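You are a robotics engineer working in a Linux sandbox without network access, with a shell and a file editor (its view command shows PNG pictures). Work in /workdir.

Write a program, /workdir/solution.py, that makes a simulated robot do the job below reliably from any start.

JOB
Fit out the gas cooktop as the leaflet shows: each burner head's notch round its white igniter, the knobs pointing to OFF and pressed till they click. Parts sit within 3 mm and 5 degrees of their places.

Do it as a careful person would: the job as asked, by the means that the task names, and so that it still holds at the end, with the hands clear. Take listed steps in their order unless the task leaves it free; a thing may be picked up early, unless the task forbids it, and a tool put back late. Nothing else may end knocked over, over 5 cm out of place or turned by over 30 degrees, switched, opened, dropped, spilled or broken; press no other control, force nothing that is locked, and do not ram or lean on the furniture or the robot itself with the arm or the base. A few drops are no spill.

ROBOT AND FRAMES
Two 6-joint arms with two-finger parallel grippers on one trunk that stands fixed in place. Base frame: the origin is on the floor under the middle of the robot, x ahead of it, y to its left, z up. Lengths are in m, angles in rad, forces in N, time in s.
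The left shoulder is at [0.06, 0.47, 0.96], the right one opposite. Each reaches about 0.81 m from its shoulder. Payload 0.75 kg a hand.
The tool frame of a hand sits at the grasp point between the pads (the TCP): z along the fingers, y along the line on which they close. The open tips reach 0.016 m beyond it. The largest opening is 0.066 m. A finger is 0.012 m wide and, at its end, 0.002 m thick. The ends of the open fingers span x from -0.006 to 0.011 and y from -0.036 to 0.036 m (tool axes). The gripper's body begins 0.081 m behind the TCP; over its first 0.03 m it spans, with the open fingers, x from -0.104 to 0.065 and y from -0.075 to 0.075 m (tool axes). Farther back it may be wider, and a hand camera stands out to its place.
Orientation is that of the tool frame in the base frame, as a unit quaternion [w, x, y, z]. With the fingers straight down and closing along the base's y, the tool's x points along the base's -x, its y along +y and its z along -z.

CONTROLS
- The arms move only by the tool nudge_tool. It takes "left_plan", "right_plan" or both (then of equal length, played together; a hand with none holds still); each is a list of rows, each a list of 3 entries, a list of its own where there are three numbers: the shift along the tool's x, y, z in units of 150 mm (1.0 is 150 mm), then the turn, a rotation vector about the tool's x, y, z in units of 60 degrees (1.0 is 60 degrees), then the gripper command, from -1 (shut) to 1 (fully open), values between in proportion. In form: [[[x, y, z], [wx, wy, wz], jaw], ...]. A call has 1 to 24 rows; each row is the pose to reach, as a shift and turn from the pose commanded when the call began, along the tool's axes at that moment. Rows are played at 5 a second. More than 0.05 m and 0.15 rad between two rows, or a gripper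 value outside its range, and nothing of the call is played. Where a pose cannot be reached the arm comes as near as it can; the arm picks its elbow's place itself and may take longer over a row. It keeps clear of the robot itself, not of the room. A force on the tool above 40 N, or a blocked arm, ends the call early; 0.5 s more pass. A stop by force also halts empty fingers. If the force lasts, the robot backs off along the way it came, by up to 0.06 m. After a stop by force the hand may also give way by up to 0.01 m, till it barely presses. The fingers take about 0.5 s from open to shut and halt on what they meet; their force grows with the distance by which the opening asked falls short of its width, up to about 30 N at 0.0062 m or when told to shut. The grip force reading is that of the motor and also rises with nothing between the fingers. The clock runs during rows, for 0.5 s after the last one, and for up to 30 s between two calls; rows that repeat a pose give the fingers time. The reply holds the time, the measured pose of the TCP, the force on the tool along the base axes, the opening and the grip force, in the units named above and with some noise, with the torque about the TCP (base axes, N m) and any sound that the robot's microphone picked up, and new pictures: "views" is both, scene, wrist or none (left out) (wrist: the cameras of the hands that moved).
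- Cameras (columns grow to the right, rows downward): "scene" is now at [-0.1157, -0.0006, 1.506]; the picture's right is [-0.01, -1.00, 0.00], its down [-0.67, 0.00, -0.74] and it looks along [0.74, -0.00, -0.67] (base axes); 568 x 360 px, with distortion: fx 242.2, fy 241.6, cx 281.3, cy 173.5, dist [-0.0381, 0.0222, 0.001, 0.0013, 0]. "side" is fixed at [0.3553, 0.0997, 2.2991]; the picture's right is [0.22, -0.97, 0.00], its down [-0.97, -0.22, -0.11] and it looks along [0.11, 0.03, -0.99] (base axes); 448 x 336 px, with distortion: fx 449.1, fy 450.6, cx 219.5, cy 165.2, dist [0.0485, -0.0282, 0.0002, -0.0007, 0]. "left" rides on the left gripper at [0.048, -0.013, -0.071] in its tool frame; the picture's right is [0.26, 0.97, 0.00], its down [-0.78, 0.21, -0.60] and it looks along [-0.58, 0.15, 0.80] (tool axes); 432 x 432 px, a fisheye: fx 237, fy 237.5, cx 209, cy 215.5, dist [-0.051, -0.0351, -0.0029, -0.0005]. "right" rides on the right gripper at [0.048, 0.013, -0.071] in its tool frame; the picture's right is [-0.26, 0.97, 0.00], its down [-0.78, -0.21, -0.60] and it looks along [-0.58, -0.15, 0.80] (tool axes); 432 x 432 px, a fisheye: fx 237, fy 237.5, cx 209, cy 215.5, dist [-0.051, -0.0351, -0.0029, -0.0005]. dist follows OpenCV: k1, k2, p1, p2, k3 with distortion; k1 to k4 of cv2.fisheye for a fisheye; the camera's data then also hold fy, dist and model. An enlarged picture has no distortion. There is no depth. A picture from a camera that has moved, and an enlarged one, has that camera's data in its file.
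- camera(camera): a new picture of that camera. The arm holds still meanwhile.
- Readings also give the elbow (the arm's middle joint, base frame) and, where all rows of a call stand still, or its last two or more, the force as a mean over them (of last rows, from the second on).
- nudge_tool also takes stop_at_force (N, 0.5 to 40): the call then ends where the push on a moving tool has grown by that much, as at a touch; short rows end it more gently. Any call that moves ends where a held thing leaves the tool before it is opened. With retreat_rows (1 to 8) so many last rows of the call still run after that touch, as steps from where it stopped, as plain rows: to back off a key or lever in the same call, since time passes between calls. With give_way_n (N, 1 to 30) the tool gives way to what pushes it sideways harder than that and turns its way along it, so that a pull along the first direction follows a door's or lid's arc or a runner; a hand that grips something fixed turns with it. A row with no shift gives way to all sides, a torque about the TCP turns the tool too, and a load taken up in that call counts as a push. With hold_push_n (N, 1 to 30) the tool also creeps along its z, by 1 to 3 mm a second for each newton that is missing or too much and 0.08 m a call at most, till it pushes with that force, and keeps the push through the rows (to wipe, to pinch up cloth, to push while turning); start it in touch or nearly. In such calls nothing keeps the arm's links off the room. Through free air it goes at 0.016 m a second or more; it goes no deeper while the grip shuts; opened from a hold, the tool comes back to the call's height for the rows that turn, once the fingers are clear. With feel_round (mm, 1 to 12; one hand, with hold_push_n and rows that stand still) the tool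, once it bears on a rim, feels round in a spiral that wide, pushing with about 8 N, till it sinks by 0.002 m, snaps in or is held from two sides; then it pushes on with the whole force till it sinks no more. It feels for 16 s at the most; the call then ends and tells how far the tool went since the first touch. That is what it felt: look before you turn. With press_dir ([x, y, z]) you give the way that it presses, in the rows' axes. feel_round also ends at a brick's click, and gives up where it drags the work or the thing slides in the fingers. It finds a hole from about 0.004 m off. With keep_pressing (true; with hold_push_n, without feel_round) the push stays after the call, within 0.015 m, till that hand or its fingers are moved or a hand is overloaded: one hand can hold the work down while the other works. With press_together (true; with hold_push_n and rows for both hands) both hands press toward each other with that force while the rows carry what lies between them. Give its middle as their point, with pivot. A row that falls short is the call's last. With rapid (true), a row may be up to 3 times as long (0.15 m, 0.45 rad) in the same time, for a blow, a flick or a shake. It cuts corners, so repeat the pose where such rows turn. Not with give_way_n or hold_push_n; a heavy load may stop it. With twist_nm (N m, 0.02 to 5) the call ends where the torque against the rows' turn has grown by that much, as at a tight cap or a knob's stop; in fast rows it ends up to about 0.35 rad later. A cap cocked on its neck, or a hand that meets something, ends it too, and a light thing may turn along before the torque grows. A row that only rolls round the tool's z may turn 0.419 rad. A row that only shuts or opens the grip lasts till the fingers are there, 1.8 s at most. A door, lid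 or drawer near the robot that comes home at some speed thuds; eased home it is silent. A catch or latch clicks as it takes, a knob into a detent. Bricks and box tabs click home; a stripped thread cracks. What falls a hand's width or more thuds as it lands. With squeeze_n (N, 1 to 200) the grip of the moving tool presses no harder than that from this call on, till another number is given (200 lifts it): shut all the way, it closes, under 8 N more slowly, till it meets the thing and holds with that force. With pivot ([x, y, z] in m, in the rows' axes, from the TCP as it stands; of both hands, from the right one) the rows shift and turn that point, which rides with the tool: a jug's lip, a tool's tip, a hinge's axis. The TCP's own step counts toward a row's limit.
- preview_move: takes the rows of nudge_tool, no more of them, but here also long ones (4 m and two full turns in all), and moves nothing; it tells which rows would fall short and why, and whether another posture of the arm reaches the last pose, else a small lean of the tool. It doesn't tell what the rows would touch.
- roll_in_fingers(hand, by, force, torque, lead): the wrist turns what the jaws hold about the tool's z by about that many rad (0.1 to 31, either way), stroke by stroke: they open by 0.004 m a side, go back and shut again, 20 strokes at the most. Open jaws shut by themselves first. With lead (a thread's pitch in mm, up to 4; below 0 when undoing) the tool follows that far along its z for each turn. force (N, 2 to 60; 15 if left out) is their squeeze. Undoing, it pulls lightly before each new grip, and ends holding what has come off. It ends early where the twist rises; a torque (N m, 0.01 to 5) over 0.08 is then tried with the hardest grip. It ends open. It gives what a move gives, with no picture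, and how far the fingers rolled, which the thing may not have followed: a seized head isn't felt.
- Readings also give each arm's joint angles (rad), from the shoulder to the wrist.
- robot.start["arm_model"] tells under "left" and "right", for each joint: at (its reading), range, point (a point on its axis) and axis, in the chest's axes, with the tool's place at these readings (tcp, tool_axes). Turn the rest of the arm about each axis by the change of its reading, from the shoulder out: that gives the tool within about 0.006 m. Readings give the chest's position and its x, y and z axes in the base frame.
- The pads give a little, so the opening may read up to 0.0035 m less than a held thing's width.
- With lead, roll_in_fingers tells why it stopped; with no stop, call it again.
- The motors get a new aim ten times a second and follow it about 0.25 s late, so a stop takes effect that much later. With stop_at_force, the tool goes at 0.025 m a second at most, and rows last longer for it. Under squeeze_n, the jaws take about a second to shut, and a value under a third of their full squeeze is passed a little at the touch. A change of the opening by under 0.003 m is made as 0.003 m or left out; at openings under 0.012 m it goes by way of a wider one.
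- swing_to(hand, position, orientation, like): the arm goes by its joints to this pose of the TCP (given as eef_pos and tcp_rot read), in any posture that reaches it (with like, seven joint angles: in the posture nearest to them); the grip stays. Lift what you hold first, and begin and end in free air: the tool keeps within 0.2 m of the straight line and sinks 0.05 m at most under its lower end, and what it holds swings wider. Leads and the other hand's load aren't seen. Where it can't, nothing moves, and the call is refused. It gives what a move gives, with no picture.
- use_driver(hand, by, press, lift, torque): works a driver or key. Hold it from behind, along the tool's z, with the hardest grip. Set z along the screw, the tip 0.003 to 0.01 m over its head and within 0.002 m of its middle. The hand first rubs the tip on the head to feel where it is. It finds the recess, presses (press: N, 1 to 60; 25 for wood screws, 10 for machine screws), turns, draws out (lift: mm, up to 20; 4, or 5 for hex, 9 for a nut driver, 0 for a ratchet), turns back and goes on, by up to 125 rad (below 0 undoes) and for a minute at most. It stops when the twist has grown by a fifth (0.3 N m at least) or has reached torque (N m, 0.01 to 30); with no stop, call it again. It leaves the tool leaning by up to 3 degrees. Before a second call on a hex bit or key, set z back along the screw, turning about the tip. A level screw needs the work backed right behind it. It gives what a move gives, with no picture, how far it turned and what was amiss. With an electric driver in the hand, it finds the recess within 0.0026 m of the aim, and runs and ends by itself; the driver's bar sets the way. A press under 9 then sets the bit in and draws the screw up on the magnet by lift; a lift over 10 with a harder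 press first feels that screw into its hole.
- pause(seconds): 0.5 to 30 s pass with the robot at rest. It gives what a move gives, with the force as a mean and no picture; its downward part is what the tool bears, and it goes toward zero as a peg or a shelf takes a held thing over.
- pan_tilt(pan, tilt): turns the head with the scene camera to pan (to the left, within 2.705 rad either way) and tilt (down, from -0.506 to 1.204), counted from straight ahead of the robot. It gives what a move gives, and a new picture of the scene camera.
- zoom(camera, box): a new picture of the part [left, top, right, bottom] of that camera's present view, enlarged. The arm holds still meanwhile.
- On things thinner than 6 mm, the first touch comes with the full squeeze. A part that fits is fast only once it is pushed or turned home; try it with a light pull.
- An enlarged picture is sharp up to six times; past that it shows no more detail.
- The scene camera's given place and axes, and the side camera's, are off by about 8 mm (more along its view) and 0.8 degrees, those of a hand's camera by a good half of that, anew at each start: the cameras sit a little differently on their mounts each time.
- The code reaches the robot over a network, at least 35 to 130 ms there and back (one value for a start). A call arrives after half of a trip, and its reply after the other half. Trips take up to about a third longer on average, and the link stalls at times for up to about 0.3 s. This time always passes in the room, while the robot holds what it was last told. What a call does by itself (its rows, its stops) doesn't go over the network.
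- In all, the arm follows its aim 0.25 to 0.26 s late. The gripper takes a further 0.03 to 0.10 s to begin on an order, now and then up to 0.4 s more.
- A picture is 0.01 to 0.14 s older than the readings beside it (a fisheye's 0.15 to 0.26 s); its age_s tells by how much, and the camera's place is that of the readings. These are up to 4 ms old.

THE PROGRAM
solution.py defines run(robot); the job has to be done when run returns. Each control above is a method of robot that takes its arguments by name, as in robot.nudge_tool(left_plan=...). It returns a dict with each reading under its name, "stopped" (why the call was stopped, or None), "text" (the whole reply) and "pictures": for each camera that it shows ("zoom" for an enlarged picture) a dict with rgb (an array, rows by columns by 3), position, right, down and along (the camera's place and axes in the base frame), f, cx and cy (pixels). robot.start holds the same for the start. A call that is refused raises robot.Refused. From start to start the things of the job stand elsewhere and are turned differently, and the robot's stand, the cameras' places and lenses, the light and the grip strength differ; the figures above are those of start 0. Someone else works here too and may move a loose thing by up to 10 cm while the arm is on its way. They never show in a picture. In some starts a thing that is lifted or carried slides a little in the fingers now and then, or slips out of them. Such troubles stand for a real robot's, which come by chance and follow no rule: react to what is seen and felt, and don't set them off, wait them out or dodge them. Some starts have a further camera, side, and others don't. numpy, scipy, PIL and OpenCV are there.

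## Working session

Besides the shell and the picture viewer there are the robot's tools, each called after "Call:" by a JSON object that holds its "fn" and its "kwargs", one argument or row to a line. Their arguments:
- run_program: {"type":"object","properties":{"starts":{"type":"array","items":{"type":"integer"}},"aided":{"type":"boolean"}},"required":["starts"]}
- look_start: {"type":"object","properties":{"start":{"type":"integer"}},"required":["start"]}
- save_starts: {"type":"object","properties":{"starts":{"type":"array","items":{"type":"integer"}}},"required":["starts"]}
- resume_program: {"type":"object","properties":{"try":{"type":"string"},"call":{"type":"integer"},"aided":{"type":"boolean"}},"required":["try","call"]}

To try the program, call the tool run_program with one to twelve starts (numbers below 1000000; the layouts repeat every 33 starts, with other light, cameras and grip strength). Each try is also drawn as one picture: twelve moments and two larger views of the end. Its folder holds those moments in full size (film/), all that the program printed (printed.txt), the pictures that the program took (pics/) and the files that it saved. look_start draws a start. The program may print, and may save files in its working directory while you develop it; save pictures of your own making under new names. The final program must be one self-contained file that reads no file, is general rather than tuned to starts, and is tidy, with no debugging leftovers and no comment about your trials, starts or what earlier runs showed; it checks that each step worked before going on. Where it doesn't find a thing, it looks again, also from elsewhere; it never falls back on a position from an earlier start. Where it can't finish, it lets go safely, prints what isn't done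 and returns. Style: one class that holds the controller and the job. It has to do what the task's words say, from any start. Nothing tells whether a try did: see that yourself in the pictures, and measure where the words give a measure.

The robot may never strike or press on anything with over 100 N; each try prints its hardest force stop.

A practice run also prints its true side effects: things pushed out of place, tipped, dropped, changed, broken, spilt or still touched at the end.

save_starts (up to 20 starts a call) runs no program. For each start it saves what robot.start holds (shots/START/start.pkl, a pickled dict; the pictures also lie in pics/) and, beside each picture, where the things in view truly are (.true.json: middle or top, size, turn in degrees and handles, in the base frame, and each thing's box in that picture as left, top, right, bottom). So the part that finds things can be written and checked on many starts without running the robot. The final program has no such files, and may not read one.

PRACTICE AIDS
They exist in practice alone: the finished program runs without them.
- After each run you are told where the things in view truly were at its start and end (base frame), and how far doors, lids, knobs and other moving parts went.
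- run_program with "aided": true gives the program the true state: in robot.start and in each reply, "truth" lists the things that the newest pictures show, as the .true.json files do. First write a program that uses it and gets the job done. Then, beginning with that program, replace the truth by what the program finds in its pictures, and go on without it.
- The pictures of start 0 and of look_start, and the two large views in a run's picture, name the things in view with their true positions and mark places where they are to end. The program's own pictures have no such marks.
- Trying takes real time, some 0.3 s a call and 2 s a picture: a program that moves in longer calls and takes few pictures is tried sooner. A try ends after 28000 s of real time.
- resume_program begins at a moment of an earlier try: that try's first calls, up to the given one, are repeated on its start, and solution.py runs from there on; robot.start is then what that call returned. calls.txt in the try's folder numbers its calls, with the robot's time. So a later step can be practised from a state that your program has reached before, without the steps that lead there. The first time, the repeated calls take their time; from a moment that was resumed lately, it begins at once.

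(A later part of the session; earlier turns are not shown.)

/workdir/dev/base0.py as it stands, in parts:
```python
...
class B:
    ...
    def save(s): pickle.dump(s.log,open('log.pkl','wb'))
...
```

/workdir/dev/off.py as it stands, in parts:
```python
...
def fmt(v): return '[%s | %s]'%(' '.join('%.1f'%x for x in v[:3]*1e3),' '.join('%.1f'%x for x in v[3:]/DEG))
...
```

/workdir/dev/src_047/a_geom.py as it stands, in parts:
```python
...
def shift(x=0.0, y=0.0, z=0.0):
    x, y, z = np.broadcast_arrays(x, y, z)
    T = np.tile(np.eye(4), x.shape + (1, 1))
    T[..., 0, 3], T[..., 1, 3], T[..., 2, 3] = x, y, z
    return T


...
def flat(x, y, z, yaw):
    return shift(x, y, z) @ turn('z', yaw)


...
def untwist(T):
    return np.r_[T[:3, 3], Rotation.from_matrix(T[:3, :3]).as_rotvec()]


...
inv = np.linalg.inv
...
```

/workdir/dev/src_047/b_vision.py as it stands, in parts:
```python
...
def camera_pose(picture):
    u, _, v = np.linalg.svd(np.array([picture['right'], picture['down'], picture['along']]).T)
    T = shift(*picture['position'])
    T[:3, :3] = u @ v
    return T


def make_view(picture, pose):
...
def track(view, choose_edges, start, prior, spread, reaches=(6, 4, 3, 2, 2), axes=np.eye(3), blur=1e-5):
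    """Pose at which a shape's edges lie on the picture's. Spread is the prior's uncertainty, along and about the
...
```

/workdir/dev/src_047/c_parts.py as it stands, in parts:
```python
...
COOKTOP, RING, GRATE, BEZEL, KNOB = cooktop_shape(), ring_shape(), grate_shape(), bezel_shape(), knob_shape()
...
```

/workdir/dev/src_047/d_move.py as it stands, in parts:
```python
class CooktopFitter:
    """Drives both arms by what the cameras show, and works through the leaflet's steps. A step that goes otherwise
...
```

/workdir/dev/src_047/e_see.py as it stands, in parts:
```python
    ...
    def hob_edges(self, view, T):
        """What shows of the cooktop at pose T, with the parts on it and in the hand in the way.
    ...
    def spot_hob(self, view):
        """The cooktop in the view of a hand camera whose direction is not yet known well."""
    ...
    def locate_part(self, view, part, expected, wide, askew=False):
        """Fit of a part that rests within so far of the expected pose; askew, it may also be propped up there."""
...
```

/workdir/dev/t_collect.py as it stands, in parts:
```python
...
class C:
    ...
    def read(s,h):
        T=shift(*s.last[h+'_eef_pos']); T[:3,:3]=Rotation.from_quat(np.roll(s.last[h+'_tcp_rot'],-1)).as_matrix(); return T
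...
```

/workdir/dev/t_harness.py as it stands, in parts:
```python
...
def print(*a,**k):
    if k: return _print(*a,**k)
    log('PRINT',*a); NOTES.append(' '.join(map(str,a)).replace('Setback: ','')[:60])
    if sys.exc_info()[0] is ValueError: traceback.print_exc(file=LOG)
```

```bash
cd /workdir; timeout 60 python3 - <<'EOF'
import glob,re,numpy as np
rows=[]
for f in sorted(glob.glob('runs/04[0-7]*/log.txt')+glob.glob('runs/03[5-9]*/log.txt')):
    for l in open(f):
        m=re.match(r'(\d+) INSPECT drip ring (\w+) \[(\S+) (\S+) (\S+) \|.*TRUE (.*)',l)
        if m: rows.append((np.hypot(float(m[3]),float(m[4])),f[5:18],m[2],m[3],m[4],m[5],m[6]))
rows.sort()
print(len(rows), np.percentile([r[0] for r in rows],[10,25,50,75,90,97]))
for r in rows[-25:]: print(r)
EOF
cat dev/off.py; ls runs/048_start28/pics | grep png | tr '\n' ' '
```

```text
169 [0.44262369 0.70710678 0.89442719 1.30384048 1.77200451 2.0583453 ]
(np.float64(1.6401219466856725), '042_start82/l', 'ok', '1.0', '-1.3', '-0.2', '(-1.1 -1.0 0.0 tilt 0 yaw 0)')
(np.float64(1.6763054614240211), '040_start9/lo', 'ok', '1.6', '0.5', '0.9', '(1.9 -0.3 0.0 tilt 0 yaw 0)')
(np.float64(1.7), '042_start39/l', 'ok', '1.5', '0.8', '0.2', '(0.9 -0.5 0.0 tilt 0 yaw 0)')
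(np.float64(1.7117242768623688), '040_start11/l', 'ok', '1.7', '-0.2', '-0.4', '(1.7 -1.4 0.0 tilt 0 yaw 0)')
(np.float64(1.746424919657298), '040_start8/lo', 'ok', '0.4', '-1.7', '0.1', '(1.0 -1.5 0.0 tilt 0 yaw 0)')
(np.float64(1.7691806012954132), '044_start20/l', 'ok', '1.2', '-1.3', '0.4', 'None')
(np.float64(1.772004514666935), '040_start2/lo', 'ok', '-0.5', '1.7', '0.3', '(2.9 -0.2 0.0 tilt 0 yaw 0)')
(np.float64(1.772004514666935), '040_start9/lo', 'ok', '1.7', '0.5', '0.7', '(1.9 -0.3 0.0 tilt 0 yaw 0)')
(np.float64(1.772004514666935), '040_start9/lo', 'ok', '1.7', '0.5', '0.7', '(1.9 -0.3 0.0 tilt 0 yaw 0)')
(np.float64(1.772004514666935), '040_start9/lo', 'ok', '1.7', '0.5', '0.7', '(1.9 -0.3 0.0 tilt 0 yaw 0)')
(np.float64(1.772004514666935), '041_start15/l', 'ok', '-1.7', '-0.5', '0.1', '(-2.1 -0.9 0.0 tilt 0 yaw 0)')
(np.float64(1.8384776310850235), '040_start10/l', 'ok', '1.7', '0.7', '0.5', '(1.0 -1.5 0.0 tilt 0 yaw 0)')
(np.float64(1.8384776310850235), '040_start10/l', 'ok', '1.7', '0.7', '0.6', '(1.0 -1.5 0.0 tilt 0 yaw 0)')
(np.float64(1.8601075237738276), '040_start9/lo', 'ok', '1.5', '1.1', '0.0', '(1.9 -0.3 0.0 tilt 0 yaw 0)')
(np.float64(1.9026297590440446), '040_start10/l', 'ok', '1.9', '0.1', '0.3', '(1.0 -1.5 0.0 tilt 0 yaw 0)')
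(np.float64(1.9235384061671343), '042_start43/l', 'ok', '1.9', '0.3', '0.2', '(1.0 -1.5 0.0 tilt 0 yaw 0)')
(np.float64(1.9313207915827966), '040_start10/l', 'ok', '1.8', '0.7', '0.6', '(1.0 -1.5 0.0 tilt 0 yaw 0)')
(np.float64(2.024845673131659), '041_start18/l', 'BAD', '1.1', '-1.7', '2.7', '(0.0 -2.0 3.0 tilt 2 yaw 0)')
(np.float64(2.039607805437114), '040_start8/lo', 'ok', '0.4', '-2.0', '0.5', '(1.0 -1.5 0.0 tilt 0 yaw 0)')
(np.float64(2.0591260281974), '047_start181/', 'ok', '1.8', '-1.0', '-0.1', '(-1.2 -0.3 0.0 tilt 0 yaw 0)')
(np.float64(2.0615528128088303), '046_start148/', 'ok', '1.3', '-1.6', '0.0', '(-1.8 0.1 0.0 tilt 0 yaw 0)')
(np.float64(2.193171219946131), '036_start3/lo', 'BAD', '1.6', '-1.5', '2.8', '(0.1 -2.0 3.0 tilt 2 yaw 0)')
(np.float64(2.2825424421026654), '038_start17/l', 'ok', '1.1', '2.0', '0.1', '(-1.3 0.7 0.0 tilt 0 yaw 0)')
(np.float64(2.9966648127543394), '046_start148/', 'BAD', '-2.7', '-1.3', '3.1', '(2.2 3.2 3.0 tilt 3 yaw 0)')
(np.float64(3.712142238654117), '046_start70/l', 'BAD', '-1.7', '3.3', '3.4', '(2.1 2.5 3.0 tilt 3 yaw 0)')
import sys,glob,json,time,pickle,os,PIL.Image as I
src=''.join(open(f).read() for f in sorted(glob.glob('/workdir/src/*.py')))
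exec(src)
np.set_printoptions(precision=2, suppress=True, linewidth=200)
SHAPES={s.name:s for s,_ in STEPS}
def fmt(v): return '[%s | %s]'%(' '.join('%.1f'%x for x in v[:3]*1e3),' '.join('%.1f'%x for x in v[3:]/DEG))
def mk(d):
    if d.get("hob") is None: d=dict(d,leaflet=None)
    c=CooktopFitter.__new__(CooktopFitter); vars(c).update(d); c.parts=[Record(**{'last':None,**p,'shape':SHAPES[p['shape']]}) for p in d['parts']]; vars(c).setdefault('decoys',[])
    c.leaflet=d['leaflet'] if 'leaflet' in d else flat(*c.hob[:3,3],0)
    c.held=d['held'] and Record(**dict(d['held'],part=c.parts[d['held']['part']])); return c
def loadview(path):
    hand,pic,d=pickle.load(open(path,'rb')); c=mk(d); v=c.hand_view(hand,pic); v.rgb=np.array(pic['rgb'],np.uint8); v.hand=hand; v.truth=d['reading'].get('truth'); return c,v
def show(ims,cols,name='m'):
    h=max(i.shape[0] for i in ims); w=max(i.shape[1] for i in ims); W=np.zeros((h*((len(ims)+cols-1)//cols),w*cols,3),np.uint8)
    for k,i in enumerate(ims): W[k//cols*h:k//cols*h+i.shape[0],k%cols*w:k%cols*w+i.shape[1]]=i if i.ndim==3 else i[...,None]
    I.fromarray(W).save(f'/workdir/pics/{name}.png')
def crop(v,centre,half,k,layers=(),gamma=0.7):
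    x0,y0=int(centre[0]-half),int(centre[1]-half)
    im=cv2.warpAffine(v.rgb,np.array([[k,0,-x0*k],[0,k,-y0*k]],float),(int(2*half*k),)*2,flags=cv2.INTER_CUBIC)
    im=(255*(im/255.)**gamma).astype(np.uint8)
    for P,col in layers:
        for u in (project(v,P)-[x0,y0])*k: cv2.circle(im,(int(u[0]*16),int(u[1]*16)),14,col,-1,cv2.LINE_AA,4)
    return im
000_left.png 000_right.png 000_scene.png 000_side.png 003_scene.png 004_zoom.png 005_zoom.png 006_zoom.png 007_zoom.png 010_left.png 012_left.png 015_left.png 017_left.png 020_left.png 027_right.png 029_right.png 032_right.png 034_right.png 037_right.png 043_left.png 045_left.png 050_left.png 053_left.png 055_left.png 066_left.png 070_right.png 072_right.png 080_right.png 082_right.png 086_right.png 098_right.png 103_left.png 108_left.png 114_left.png 116_left.png 118_left.png 127_left.png 129_left.png 133_left.png 137_left.png 141_left.png 144_left.png 158_left.png 161_left.png 163_left.png 167_left.png 169_left.png 173_left.png 186_left.png 188_left.png 190_left.png 196_left.png 199_left.png 201_left.png 209_left.png 212_left.png 215_left.png 223_left.png 225_left.png 229_left.png 239_left.png 244_right.png 246_right.png 250_right.png 255_right.png 257_right.png 270_zoom.png 271_zoom.png 272_zoom.png 273_zoom.png 276_left.png 278_left.png 283_right.png 285_right.png 290_right.png 293_right.png 297_left.png 299_left.png 311_left.png 314_left.png 317_left.png 325_left.png 331_left.png 334_left.png 339_left.png 343_left.png 347_left.png 354_left.png 357_left.png 359_left.png 366_left.png 369_left.png 371_left.png 379_left.png 381_left.png 386_zoom.png 387_zoom.png 388_zoom.png 389_zoom.png 391_left.png 393_left.png 397_left.png 399_left.png 401_left.png 414_left.png 417_left.png 419_left.png 424_left.png 427_left.png 430_left.png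 448_left.png 450_left.png 452_left.png 454_left.png 457_left.png 
```

```bash
cd /workdir; cat > /tmp/m28.py <<'EOF'
exec(open('/workdir/dev/off.py').read())
for n,y in (('098_right',118),('066_left',-118),('141_left',118),('144_left',118)):
    p=json.load(open(f'/workdir/runs/048_start28/pics/{n}.json')); p['rgb']=np.array(I.open(f'/workdir/runs/048_start28/pics/{n}.png').convert('RGB'))
    p.setdefault('f',p.get('fx'))
    c=CooktopFitter.__new__(CooktopFitter); c.hob=flat(.49,.27,.786,np.pi); c.held=None
    c.parts=[Record(shape=RING,place=shift(.028,s*.118),pose=shift(.028,s*.118),fitted=True) for s in (1,-1)]
    v=make_view(p,camera_pose(p)); f=c.spot_hob(v); c.hob=f.pose
    f=track(v,lambda T:c.hob_edges(v,T),f.pose,f.pose,[.004]*3+[.02]*3); c.hob=f.pose
    part=c.parts[y<0]; g=c.locate_part(v,part,c.hob@part.place,0.006)
    print(n,'hob support %.2f (%d)'%(f.support,f.count),'ring',fmt(untwist(inv(c.hob@part.place)@g.pose)),'%.2f'%g.support)
EOF
timeout 100 python3 /tmp/m28.py
```

```text
098_right hob support 0.86 (176) ring [-1.1 -1.2 -0.1 | 0.0 0.0 -0.0] 0.70
066_left hob support 0.28 (67) ring [0.1 0.4 0.4 | 0.1 0.1 0.0] 0.66
141_left hob support 0.86 (188) ring [-1.4 -2.0 0.6 | 0.0 -0.0 0.0] 0.00
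144_left hob support 0.85 (177) ring [-1.4 -2.0 0.5 | 0.0 -0.0 0.0] 0.00
```

Call:
{"fn": "run_program", "kwargs": {
  "starts": [30,31,32,300,400,500]
}}

```text
start 30: the program ran to its end; ended at 643 s after 401 calls; force stops 0; side effects: none; picture: runs/049_start30/film.png
truly, at the start (base frame, m): gas cooktop middle [0.543, 0.179, 0.777], turned -87.0 degrees; drip ring middle [0.413, 0.6, 0.747], turned 85.0 degrees; large burner head middle [0.348, -0.041, 0.752], turned -5.0 degrees; large burner cap middle [0.332, 0.307, 0.747], turned 30.0 degrees; burner grate middle [0.653, 0.559, 0.765], turned -38.0 degrees; knob bezel middle [0.354, 0.411, 0.744], turned 172.0 degrees; drip ring middle [0.386, -0.311, 0.747], turned 165.0 degrees; small burner head middle [0.284, 0.401, 0.752], turned 2.0 degrees; small burner cap middle [0.315, 0.037, 0.747], turned -84.0 degrees; burner grate middle [0.646, -0.202, 0.765], turned -15.0 degrees; knob bezel middle [0.434, -0.16, 0.744], turned -77.0 degrees; control knob middle [0.303, 0.201, 0.752], turned 163.0 degrees; control knob middle [0.343, 0.104, 0.752], turned -158.0 degrees
truly, at the end (base frame, m): gas cooktop middle [0.537, 0.183, 0.777], turned -89.0 degrees; drip ring middle [0.563, 0.301, 0.793], turned 84.0 degrees; large burner head middle [0.561, 0.301, 0.804], turned -88.0 degrees; large burner cap middle [0.561, 0.301, 0.817], turned 47.0 degrees; burner grate middle [0.561, 0.302, 0.811], turned -179.0 degrees; knob bezel middle [0.435, 0.225, 0.79], turned 173.0 degrees; drip ring middle [0.569, 0.066, 0.793], turned 69.0 degrees; small burner head middle [0.568, 0.066, 0.804], turned -88.0 degrees; small burner cap middle [0.567, 0.066, 0.817], turned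 -128.0 degrees; burner grate middle [0.567, 0.065, 0.811], turned -179.0 degrees; knob bezel middle [0.438, 0.135, 0.79], turned -91.0 degrees; control knob middle [0.436, 0.225, 0.807], turned -89.0 degrees; control knob middle [0.438, 0.135, 0.807], turned -88.0 degrees
The cooktop is fitted out.

start 31: the program ran to its end; ended at 762 s after 455 calls; force stops 0; side effects: none; picture: runs/049_start31/film.png
truly, at the start (base frame, m): gas cooktop middle [0.575, 0.131, 0.777], turned -91.0 degrees; drip ring middle [0.396, 0.491, 0.747], turned -85.0 degrees; large burner head middle [0.461, -0.183, 0.752], turned -16.0 degrees; large burner cap middle [0.373, 0.232, 0.747], turned -97.0 degrees; burner grate middle [0.702, 0.498, 0.765], turned -22.0 degrees; knob bezel middle [0.539, 0.436, 0.744], turned -24.0 degrees; drip ring middle [0.428, -0.329, 0.747], turned -5.0 degrees; small burner head middle [0.382, 0.344, 0.752], turned -38.0 degrees; small burner cap middle [0.359, -0.025, 0.747], turned 123.0 degrees; burner grate middle [0.638, -0.268, 0.765], turned 159.0 degrees; knob bezel middle [0.356, -0.127, 0.744], turned -132.0 degrees; control knob middle [0.385, 0.15, 0.752], turned 154.0 degrees; control knob middle [0.374, 0.07, 0.752], turned 9.0 degrees
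truly, at the end (base frame, m): gas cooktop middle [0.54, 0.153, 0.777], turned -100.0 degrees; drip ring middle [0.589, 0.264, 0.793], turned -46.0 degrees; large burner head middle [0.587, 0.265, 0.804], turned -100.0 degrees; large burner cap middle [0.587, 0.265, 0.817], turned 163.0 degrees; burner grate middle [0.587, 0.264, 0.811], turned -10.0 degrees; knob bezel middle [0.449, 0.215, 0.79], turned 38.0 degrees; drip ring middle [0.549, 0.032, 0.793], turned -93.0 degrees; small burner head middle [0.548, 0.032, 0.804], turned -99.0 degrees; small burner cap middle [0.549, 0.032, 0.817], turned 83.0 degrees; burner grate middle [0.547, 0.031, 0.811], turned -10.0 degrees; knob bezel middle [0.434, 0.126, 0.79], turned -45.0 degrees; control knob middle [0.449, 0.214, 0.807], turned -101.0 degrees; control knob middle [0.434, 0.126, 0.807], turned -99.0 degrees
Setback: stopped in row 12 (right hand): the held thing left the tool; the commanded pose is now the measured one
The cooktop is fitted out.

start 32: the program ran to its end; ended at 740 s after 463 calls; force stops 0; side effects: none; picture: runs/049_start32/film.png
truly, at the start (base frame, m): gas cooktop middle [0.574, 0.139, 0.777], turned -88.0 degrees; drip ring middle [0.469, 0.589, 0.747], turned 100.0 degrees; large burner head middle [0.351, -0.041, 0.752], turned -19.0 degrees; large burner cap middle [0.361, 0.315, 0.747], turned -112.0 degrees; burner grate middle [0.69, 0.565, 0.765], turned 47.0 degrees; knob bezel middle [0.467, 0.429, 0.744], turned 124.0 degrees; drip ring middle [0.512, -0.345, 0.747], turned 80.0 degrees; small burner head middle [0.357, 0.423, 0.752], turned -41.0 degrees; small burner cap middle [0.347, 0.06, 0.747], turned 174.0 degrees; burner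 grate middle [0.732, -0.257, 0.765], turned 53.0 degrees; knob bezel middle [0.511, -0.204, 0.744], turned -161.0 degrees; control knob middle [0.372, 0.196, 0.752], turned -23.0 degrees; control knob middle [0.37, 0.126, 0.752], turned 6.0 degrees
truly, at the end (base frame, m): gas cooktop middle [0.54, 0.159, 0.777], turned -96.0 degrees; drip ring middle [0.58, 0.273, 0.793], turned 99.0 degrees; large burner head middle [0.581, 0.273, 0.804], turned -96.0 degrees; large burner cap middle [0.58, 0.272, 0.817], turned 2.0 degrees; burner grate middle [0.581, 0.272, 0.811], turned -96.0 degrees; knob bezel middle [0.446, 0.214, 0.79], turned 101.0 degrees; drip ring middle [0.558, 0.039, 0.793], turned 174.0 degrees; small burner head middle [0.556, 0.038, 0.804], turned -97.0 degrees; small burner cap middle [0.556, 0.038, 0.817], turned 108.0 degrees; burner grate middle [0.555, 0.039, 0.811], turned 174.0 degrees; knob bezel middle [0.437, 0.124, 0.79], turned 176.0 degrees; control knob middle [0.446, 0.214, 0.807], turned -95.0 degrees; control knob middle [0.436, 0.125, 0.807], turned -96.0 degrees
The cooktop is fitted out.

start 300: the program ran to its end; ended at 759 s after 469 calls; force stops 0; side effects: none; picture: runs/049_start300/film.png
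truly, at the start (base frame, m): gas cooktop middle [0.58, 0.128, 0.777], turned -98.0 degrees; drip ring middle [0.455, 0.604, 0.747], turned -22.0 degrees; large burner head middle [0.356, -0.025, 0.752], turned 176.0 degrees; large burner cap middle [0.356, 0.294, 0.747], turned -60.0 degrees; burner grate middle [0.726, 0.505, 0.765], turned 152.0 degrees; knob bezel middle [0.454, 0.458, 0.744], turned -67.0 degrees; drip ring middle [0.412, -0.272, 0.747], turned -134.0 degrees; small burner head middle [0.332, 0.449, 0.752], turned -102.0 degrees; small burner cap middle [0.375, 0.048, 0.747], turned -90.0 degrees; burner grate middle [0.633, -0.241, 0.765], turned 99.0 degrees; knob bezel middle [0.346, -0.106, 0.744], turned 20.0 degrees; control knob middle [0.356, 0.196, 0.752], turned 151.0 degrees; control knob middle [0.348, 0.121, 0.752], turned 160.0 degrees
truly, at the end (base frame, m): gas cooktop middle [0.551, 0.148, 0.777], turned -105.0 degrees; drip ring middle [0.609, 0.254, 0.793], turned -130.0 degrees; large burner head middle [0.608, 0.254, 0.804], turned -107.0 degrees; large burner cap middle [0.608, 0.254, 0.817], turned -180.0 degrees; burner grate middle [0.608, 0.253, 0.811], turned 165.0 degrees; knob bezel middle [0.466, 0.216, 0.79], turned -81.0 degrees; drip ring middle [0.549, 0.026, 0.793], turned -36.0 degrees; small burner head middle [0.548, 0.026, 0.804], turned -106.0 degrees; small burner cap middle [0.549, 0.026, 0.817], turned -148.0 degrees; burner grate middle [0.547, 0.026, 0.811], turned 165.0 degrees; knob bezel middle [0.443, 0.129, 0.79], turned 95.0 degrees; control knob middle [0.465, 0.217, 0.807], turned -105.0 degrees; control knob middle [0.442, 0.13, 0.807], turned -105.0 degrees
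Setback: the grate is not where it was
The cooktop is fitted out.

start 400: the program ran to its end; ended at 985 s after 638 calls; force stops 1, the hardest at 40 N; side effects: none; picture: runs/049_start400/film.png
truly, at the start (base frame, m): gas cooktop middle [0.583, 0.192, 0.777], turned 91.0 degrees; drip ring middle [0.448, 0.655, 0.747], turned -23.0 degrees; large burner head middle [0.362, -0.035, 0.752], turned -76.0 degrees; large burner cap middle [0.375, 0.272, 0.747], turned -90.0 degrees; burner grate middle [0.67, 0.581, 0.765], turned 79.0 degrees; knob bezel middle [0.329, 0.518, 0.744], turned -84.0 degrees; drip ring middle [0.44, -0.309, 0.747], turned 35.0 degrees; small burner head middle [0.357, 0.364, 0.752], turned 140.0 degrees; small burner cap middle [0.375, 0.048, 0.747], turned -90.0 degrees; burner grate middle [0.684, -0.255, 0.765], turned -112.0 degrees; knob bezel middle [0.417, -0.117, 0.744], turned 110.0 degrees; control knob middle [0.377, 0.179, 0.752], turned -4.0 degrees; control knob middle [0.346, 0.116, 0.752], turned 99.0 degrees
truly, at the end (base frame, m): gas cooktop middle [0.564, 0.199, 0.777], turned 86.0 degrees; drip ring middle [0.545, 0.319, 0.793], turned -88.0 degrees; large burner head middle [0.529, 0.084, 0.804], turned 87.0 degrees; large burner cap middle [0.53, 0.083, 0.817], turned 147.0 degrees; burner grate middle [0.543, 0.318, 0.811], turned -4.0 degrees; knob bezel middle [0.667, 0.238, 0.79], turned 3.0 degrees; drip ring middle [0.53, 0.084, 0.793], turned 133.0 degrees; small burner head middle [0.544, 0.319, 0.804], turned 87.0 degrees; small burner cap middle [0.544, 0.318, 0.817], turned -48.0 degrees; burner grate middle [0.528, 0.083, 0.811], turned -4.0 degrees; knob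 bezel middle [0.661, 0.148, 0.79], turned -154.0 degrees; control knob middle [0.666, 0.238, 0.807], turned 87.0 degrees; control knob middle [0.661, 0.148, 0.807], turned 85.0 degrees
Setback: stopped in row 5 (left hand): the force on the tool passed its limit at 40 N (the readings are from after the stop); the commanded pose is now the measured one
The cooktop is fitted out.

start 500: the program ran to its end; ended at 911 s after 469 calls; force stops 1, the hardest at 40 N; side effects: none; picture: runs/049_start500/film.png
truly, at the start (base frame, m): gas cooktop middle [0.645, 0.111, 0.777], turned -93.0 degrees; drip ring middle [0.45, 0.546, 0.747], turned -96.0 degrees; large burner head middle [0.406, -0.096, 0.752], turned 14.0 degrees; large burner cap middle [0.436, 0.298, 0.747], turned -85.0 degrees; burner grate middle [0.662, 0.58, 0.765], turned -43.0 degrees; knob bezel middle [0.445, 0.4, 0.744], turned -121.0 degrees; drip ring middle [0.489, -0.351, 0.747], turned -30.0 degrees; small burner head middle [0.572, 0.414, 0.752], turned -85.0 degrees; small burner cap middle [0.509, -0.203, 0.747], turned -69.0 degrees; burner grate middle [0.747, -0.295, 0.765], turned -93.0 degrees; knob bezel middle [0.414, -0.191, 0.744], turned -86.0 degrees; control knob middle [0.406, 0.022, 0.752], turned 57.0 degrees; control knob middle [0.423, 0.114, 0.752], turned 95.0 degrees
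truly, at the end (base frame, m): gas cooktop middle [0.601, 0.137, 0.777], turned -102.0 degrees; drip ring middle [0.654, 0.245, 0.793], turned 146.0 degrees; large burner head middle [0.653, 0.246, 0.804], turned -103.0 degrees; large burner cap middle [0.653, 0.246, 0.817], turned -174.0 degrees; burner grate middle [0.661, 0.537, 0.765], turned -25.0 degrees; knob bezel middle [0.445, 0.4, 0.744], turned -121.0 degrees; drip ring middle [0.601, 0.015, 0.793], turned 65.0 degrees; small burner head middle [0.407, 0.188, 0.752], turned -6.0 degrees; small burner cap middle [0.407, 0.188, 0.765], turned -25.0 degrees; burner grate middle [0.747, -0.295, 0.765], turned -93.0 degrees; knob bezel middle [0.414, -0.191, 0.744], turned -86.0 degrees; control knob middle [0.406, 0.022, 0.752], turned 57.0 degrees; control knob middle [0.423, 0.114, 0.752], turned 95.0 degrees
Setback: the drip ring does not show in the fingers
Setback: stopped in row 9 (left hand): the held thing left the tool; the commanded pose is now the measured one
Setback: stopped in row 5 (left hand): the force on the tool passed its limit at 40 N (the readings are from after the stop); the commanded pose is now the measured one
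Setback: the small burner head does not show in its place
Setback: the small burner head is not to be seen
Setback: the small burner head is not to be seen
Setback: the small burner head is not to be seen
Setback: the small burner head is not to be seen
Not fitted: small burner head, small burner cap, grate, grate, bezel, bezel, knob, knob
```

```bash
cd /workdir; cp solution.py dev/solution_049.py; ls runs/049_start500/pics | grep png | tr '\n' ' '; echo; awk '{printf "%s %s %s | ", $1,$2,substr($4,1,3)}' runs/049_start500/calls.txt; ls runs/049_start500/film
```

```text
000_left.png 000_right.png 000_scene.png 000_side.png 003_scene.png 004_zoom.png 005_zoom.png 006_zoom.png 007_zoom.png 011_left.png 014_left.png 016_left.png 019_left.png 021_left.png 028_right.png 030_right.png 033_right.png 035_right.png 038_right.png 043_left.png 045_left.png 050_left.png 054_left.png 056_left.png 067_left.png 070_left.png 072_left.png 077_left.png 090_zoom.png 091_zoom.png 092_zoom.png 093_zoom.png 096_left.png 107_zoom.png 108_zoom.png 109_zoom.png 110_zoom.png 114_left.png 119_right.png 121_right.png 125_right.png 129_right.png 131_right.png 136_zoom.png 137_zoom.png 138_zoom.png 140_zoom.png 143_left.png 146_left.png 148_left.png 154_right.png 156_right.png 161_right.png 176_left.png 178_left.png 182_left.png 184_left.png 187_left.png 196_left.png 198_left.png 200_left.png 205_left.png 208_left.png 211_left.png 222_left.png 225_left.png 234_left.png 237_left.png 240_left.png 248_left.png 251_left.png 254_left.png 266_left.png 272_right.png 274_right.png 279_right.png 281_right.png 283_right.png 293_right.png 297_left.png 299_left.png 303_left.png 310_zoom.png 311_zoom.png 312_zoom.png 313_zoom.png 317_left.png 319_left.png 321_left.png 323_left.png 324_left.png 327_left.png 331_left.png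 334_left.png 351_zoom.png 352_zoom.png 353_zoom.png 354_zoom.png 358_left.png 362_zoom.png 363_zoom.png 364_zoom.png 365_zoom.png 368_left.png 370_left.png 376_right.png 381_left.png 385_right.png 389_left.png 391_left.png 393_left.png 397_right.png 401_zoom.png 402_zoom.png 403_zoom.png 404_zoom.png 408_left.png 410_left.png 415_right.png 420_left.png 425_right.png 428_left.png 430_left.png 432_left.png 436_right.png 441_zoom.png 442_zoom.png 443_zoom.png 444_zoom.png 447_left.png 449_left.png 454_right.png 460_left.png 464_right.png 467_left.png 469_left.png 471_left.png 475_right.png 480_zoom.png 481_zoom.png 482_zoom.png 483_zoom.png 486_left.png 488_left.png 493_right.png 499_left.png 503_right.png 506_left.png 508_left.png 510_left.png 514_right.png 
1 2.4 swi | 2 4.1 swi | 3 5.5 pan | 4 5.7 zoo | 5 5.8 zoo | 6 6.0 zoo | 7 6.1 zoo | 8 41.5 nud | 9 42.7 nud | 10 42.8 cam | 11 46.7 nud | 12 46.8 cam | 13 50.2 nud | 14 50.3 cam | 15 53.6 nud | 16 53.7 cam | 17 57.6 nud | 18 57.7 cam | 19 63.1 nud | 20 64.9 nud | 21 72.7 nud | 22 74.1 nud | 23 74.2 cam | 24 77.0 nud | 25 77.1 cam | 26 80.0 nud | 27 80.1 cam | 28 82.8 nud | 29 82.9 cam | 30 85.7 nud | 31 85.8 cam | 32 91.1 nud | 33 97.3 nud | 34 97.4 cam | 35 99.3 nud | 36 99.5 cam | 37 101.7 nud | 38 103.0 nud | 39 104.0 nud | 40 104.2 cam | 41 109.7 nud | 42 111.1 nud | 43 111.2 cam | 44 113.2 nud | 45 113.3 cam | 46 115.2 nud | 47 117.0 nud | 48 118.3 nud | 49 119.5 nud | 50 120.5 nud | 51 121.7 nud | 52 122.9 nud | 53 124.0 nud | 54 124.1 cam | 55 131.7 nud | 56 131.8 cam | 57 133.7 nud | 58 133.9 cam | 59 136.0 nud | 60 137.8 nud | 61 138.9 nud | 62 139.0 cam | 63 142.0 nud | 64 143.8 nud | 65 145.2 nud | 66 146.3 nud | 67 147.5 nud | 68 148.7 nud | 69 149.7 nud | 70 150.8 nud | 71 152.7 nud | 72 154.2 swi | 73 154.3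 zoo | 74 154.5 zoo | 75 154.6 zoo | 76 154.8 zoo | 77 160.6 nud | 78 161.6 nud | 79 161.7 cam | 80 164.2 nud | 81 165.4 nud | 82 170.8 nud | 83 171.6 nud | 84 172.7 nud | 85 173.9 nud | 86 175.5 nud | 87 177.6 swi | 88 177.8 zoo | 89 177.9 zoo | 90 178.0 zoo | 91 178.2 zoo | 92 184.7 nud | 93 186.3 nud | 94 186.5 cam | 95 192.2 nud | 96 193.8 nud | 97 197.2 nud | 98 197.3 cam | 99 199.2 nud | 100 199.4 cam | 101 201.7 nud | 102 202.9 nud | 103 203.9 nud | 104 204.0 cam | 105 209.7 nud | 106 211.1 nud | 107 211.2 cam | 108 213.4 nud | 109 213.5 cam | 110 214.7 nud | 111 216.3 nud | 112 218.2 nud | 113 220.3 swi | 114 220.5 zoo | 115 220.6 zoo | 116 221.0 zoo | 117 221.1 zoo | 118 229.0 nud | 119 230.0 nud | 120 230.1 cam | 121 234.8 nud | 122 234.9 cam | 123 239.6 nud | 124 239.7 cam | 125 246.2 nud | 126 248.2 nud | 127 253.7 nud | 128 255.2 nud | 129 255.3 cam | 130 257.2 nud | 131 257.3 cam | 132 259.4 nud | 133 260.7 nud | 134 261.7 nud | 135 261.8 cam | 136 267.4 nud | 137 268.8 nud | 138 270.6 nud | 139 271.8 nud | 140 272.8 nud | 141 274.7 nud | 142 275.9 nud | 143 277.0 nud | 144 282.5 nud | 145 283.7 nud | 146 289.5 nud | 147 291.3 nud | 148 291.4 cam | 149 293.4 nud | 150 293.5 cam | 151 295.6 nud | 152 296.8 nud | 153 298.0 nud | 154 298.1 cam | 155 302.5 nud | 156 302.6 cam | 157 304.6 nud | 158 306.4 nud | 159 306.5 cam | 160 308.5 nud | 161 310.3 nud | 162 311.7 nud | 163 312.7 nud | 164 314.0 nud | 165 315.2 nud | 166 316.2 nud | 167 316.3 cam | 168 321.3 nud | 169 321.4 cam | 170 323.3 nud | 171 323.4 cam | 172 325.5 nud | 173 327.1 nud | 174 328.3 nud | 175 328.4 cam | 176 334.0 nud | 177 335.2 nud | 178 335.3 cam | 179 337.3 nud | 180 339.1 nud | 181 339.3 cam | 182 341.2 nud | 183 343.1 nud | 184 344.9 nud | 185 346.7 nud | 186 348.6 nud | 187 350.0 nud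 | 188 351.1 nud | 189 352.3 nud | 190 353.3 nud | 191 353.4 cam | 192 355.4 nud | 193 357.2 nud | 194 357.3 cam | 195 359.4 nud | 196 361.2 nud | 197 362.6 nud | 198 363.6 nud | 199 365.0 nud | 200 366.2 nud | 201 367.3 nud | 202 367.4 cam | 203 373.3 nud | 204 375.1 nud | 205 375.2 cam | 206 377.1 nud | 207 378.9 nud | 208 379.0 cam | 209 381.1 nud | 210 383.1 nud | 211 385.2 nud | 212 387.2 nud | 213 388.6 nud | 214 389.6 nud | 215 389.7 cam | 216 395.3 nud | 217 396.7 nud | 218 396.9 cam | 219 398.9 nud | 220 400.7 nud | 221 400.8 cam | 222 402.7 nud | 223 404.5 nud | 224 406.3 nud | 225 408.2 nud | 226 410.0 nud | 227 411.2 nud | 228 412.2 nud | 229 413.5 nud | 230 414.7 nud | 231 415.9 nud | 232 416.1 cam | 233 421.7 nud | 234 423.1 nud | 235 428.6 nud | 236 429.4 nud | 237 429.5 cam | 238 431.4 nud | 239 431.5 cam | 240 433.4 nud | 241 435.2 nud | 242 437.2 nud | 243 438.3 nud | 244 438.4 cam | 245 442.6 nud | 246 442.7 cam | 247 444.7 nud | 248 444.8 cam | 249 446.8 nud | 250 448.6 nud | 251 450.5 nud | 252 451.7 nud | 253 452.7 nud | 254 454.0 nud | 255 455.2 nud | 256 456.2 nud | 257 456.4 cam | 258 462.1 nud | 259 463.6 nud | 260 468.0 nud | 261 468.1 cam | 262 470.1 nud | 263 470.2 cam | 264 472.2 nud | 265 473.5 nud | 266 474.8 nud | 267 474.9 cam | 268 478.0 nud | 269 479.0 nud | 270 480.0 nud | 271 481.9 nud | 272 483.7 swi | 273 483.8 zoo | 274 484.0 zoo | 275 484.1 zoo | 276 484.2 zoo | 277 507.8 nud | 278 509.5 nud | 279 509.7 cam | 280 512.5 nud | 281 512.6 cam | 282 514.7 nud | 283 514.9 cam | 284 517.3 nud | 285 517.4 cam | 286 517.7 cam | 287 519.7 nud | 288 521.5 nud | 289 521.6 cam | 290 523.7 nud | 291 525.7 nud | 292 527.0 nud | 293 527.1 cam | 294 529.1 nud | 295 530.1 nud | 296 530.2 cam | 297 531.5 nud | 298 537.1 nud | 299 538.5 nud | 300 540.4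 nud | 301 542.2 nud | 302 544.1 nud | 303 545.9 nud | 304 548.1 nud | 305 549.1 nud | 306 550.3 nud | 307 551.6 nud | 308 552.6 nud | 309 553.7 nud | 310 555.3 nud | 311 557.8 swi | 312 558.1 zoo | 313 558.2 zoo | 314 558.3 zoo | 315 558.5 zoo | 316 566.1 nud | 317 567.5 nud | 318 567.6 cam | 319 568.9 nud | 320 570.6 nud | 321 572.9 swi | 322 573.0 zoo | 323 573.1 zoo | 324 573.3 zoo | 325 573.4 zoo | 326 579.6 nud | 327 580.6 nud | 328 580.7 cam | 329 584.5 nud | 330 584.6 cam | 331 590.8 nud | 332 592.0 nud | 333 597.4 nud | 334 598.9 nud | 335 599.0 cam | 336 605.1 nud | 337 606.6 nud | 338 612.0 nud | 339 612.8 nud | 340 613.0 cam | 341 619.2 nud | 342 620.0 nud | 343 624.1 nud | 344 624.3 cam | 345 629.1 nud | 346 633.2 nud | 347 633.3 cam | 348 636.5 nud | 349 636.6 cam | 350 639.8 nud | 351 639.9 cam | 352 646.1 nud | 353 647.9 nud | 354 652.1 nud | 355 652.2 cam | 356 654.0 nud | 357 655.6 nud | 358 657.5 swi | 359 657.6 zoo | 360 657.8 zoo | 361 657.9 zoo | 362 658.0 zoo | 363 664.1 nud | 364 665.1 nud | 365 665.2 cam | 366 669.1 nud | 367 669.2 cam | 368 675.3 nud | 369 676.6 nud | 370 682.0 nud | 371 683.5 nud | 372 683.6 cam | 373 689.8 nud | 374 691.2 nud | 375 696.7 nud | 376 697.5 nud | 377 697.7 cam | 378 703.8 nud | 379 704.6 nud | 380 708.7 nud | 381 708.8 cam | 382 713.5 nud | 383 717.5 nud | 384 717.6 cam | 385 720.8 nud | 386 720.9 cam | 387 724.0 nud | 388 724.1 cam | 389 730.4 nud | 390 732.2 nud | 391 736.4 nud | 392 736.5 cam | 393 738.2 nud | 394 739.8 nud | 395 741.7 swi | 396 741.8 zoo | 397 742.0 zoo | 398 742.1 zoo | 399 742.2 zoo | 400 748.3 nud | 401 749.3 nud | 402 749.4 cam | 403 753.1 nud | 404 753.3 cam | 405 759.5 nud | 406 760.7 nud | 407 766.1 nud | 408 767.6 nud | 409 767.7 cam | 410 773.8 nud | 411 775.2 nud | 412 780.7 nud | 413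 781.5 nud | 414 781.7 cam | 415 787.9 nud | 416 788.7 nud | 417 792.7 nud | 418 792.8 cam | 419 797.7 nud | 420 801.7 nud | 421 801.9 cam | 422 805.1 nud | 423 805.3 cam | 424 808.4 nud | 425 808.6 cam | 426 814.9 nud | 427 816.7 nud | 428 820.9 nud | 429 821.0 cam | 430 822.8 nud | 431 824.4 nud | 432 826.3 swi | 433 826.5 zoo | 434 826.6 zoo | 435 826.7 zoo | 436 826.8 zoo | 437 833.0 nud | 438 834.1 nud | 439 834.2 cam | 440 838.0 nud | 441 838.1 cam | 442 844.2 nud | 443 845.5 nud | 444 850.9 nud | 445 852.4 nud | 446 852.5 cam | 447 858.7 nud | 448 860.1 nud | 449 865.6 nud | 450 866.4 nud | 451 866.5 cam | 452 872.8 nud | 453 873.6 nud | 454 877.6 nud | 455 877.8 cam | 456 882.6 nud | 457 886.6 nud | 458 886.7 cam | 459 890.0 nud | 460 890.1 cam | 461 893.3 nud | 462 893.4 cam | 463 899.6 nud | 464 901.4 nud | 465 905.7 nud | 466 905.8 cam | 467 907.6 nud | 468 909.2 nud | 469 911.1 swi | 00_0s.png
01_54s.png
02_97s.png
03_124s.png
04_154s.png
05_221s.png
06_276s.png
07_381s.png
08_478s.png
09_597s.png
10_823s.png
11_911s.png
```

View /workdir/runs/049_start500/film.png

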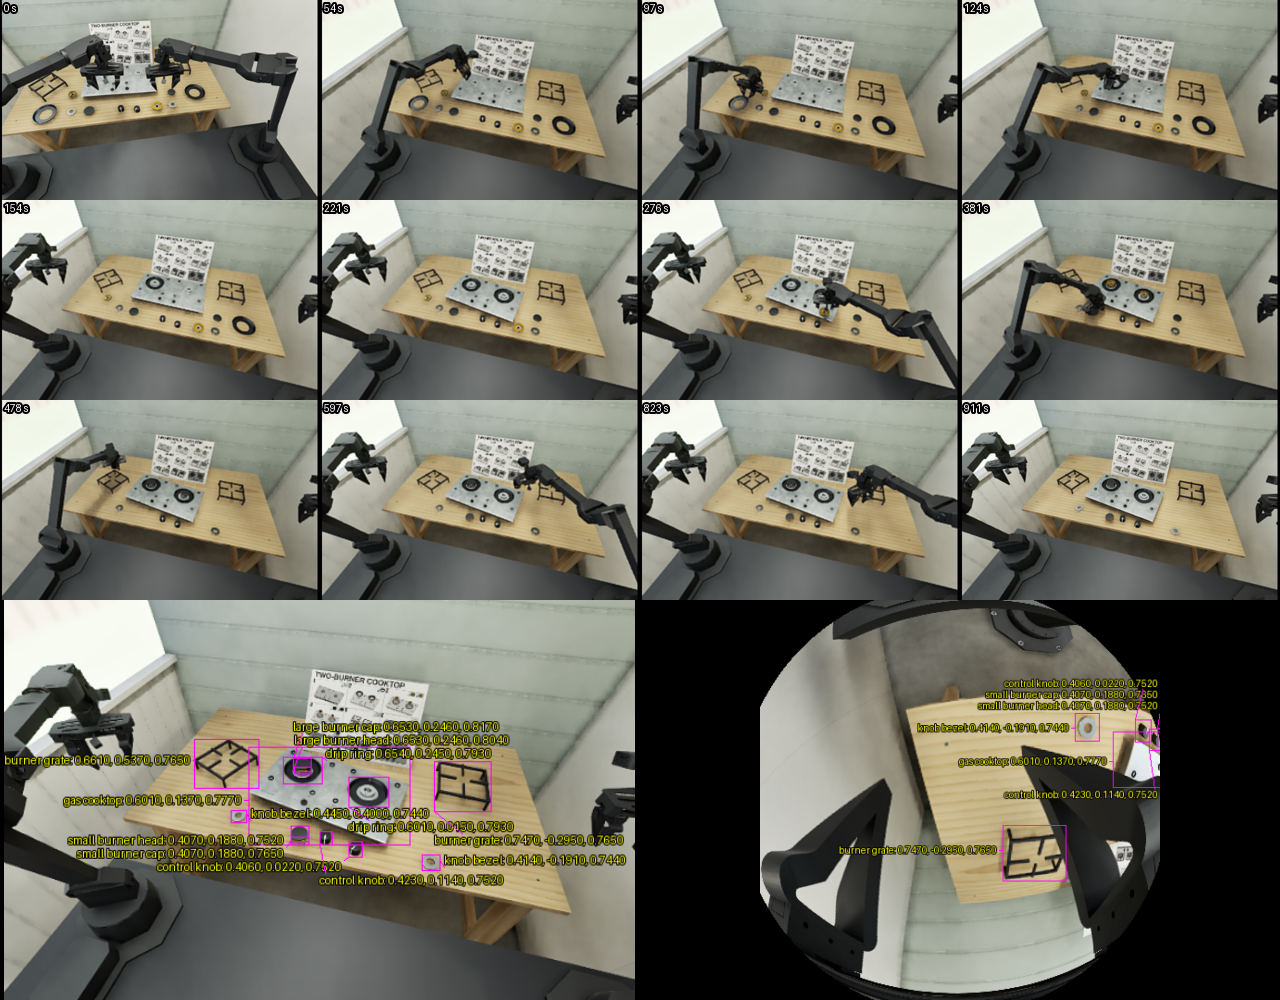

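```bash
cd /workdir; timeout 60 python3 - <<'EOF'
import PIL.Image as I, PIL.ImageDraw as D
ns='281_right 283_right 293_right 297_left 303_left 317_left 319_left 321_left 323_left 324_left 327_left 331_left 334_left 358_left 368_left 370_left'.split()
W=I.new('RGB',(432*4,432*4))
for k,n in enumerate(ns):
    im=I.open(f'runs/049_start500/pics/{n}.png').convert('RGB'); D.Draw(im).text((5,5),n,fill=(255,255,0)); W.paste(im,(k%4*432,k//4*432))
W.save('pics/m.png')
EOF
cat runs/049_start500/pics/319_left.json
```

```text
{"position": [0.5145, 0.0742, 0.9095], "right": [0.4275, 0.8809, -0.2031], "down": [0.4519, -0.0137, 0.892], "along": [0.783, -0.4731, -0.4039], "f": 237.0, "cx": 209.0, "cy": 215.5, "fy": 237.5, "dist": [-0.051, -0.0351, -0.0029, -0.0005], "model": "fisheye", "age_s": 0.24}
```

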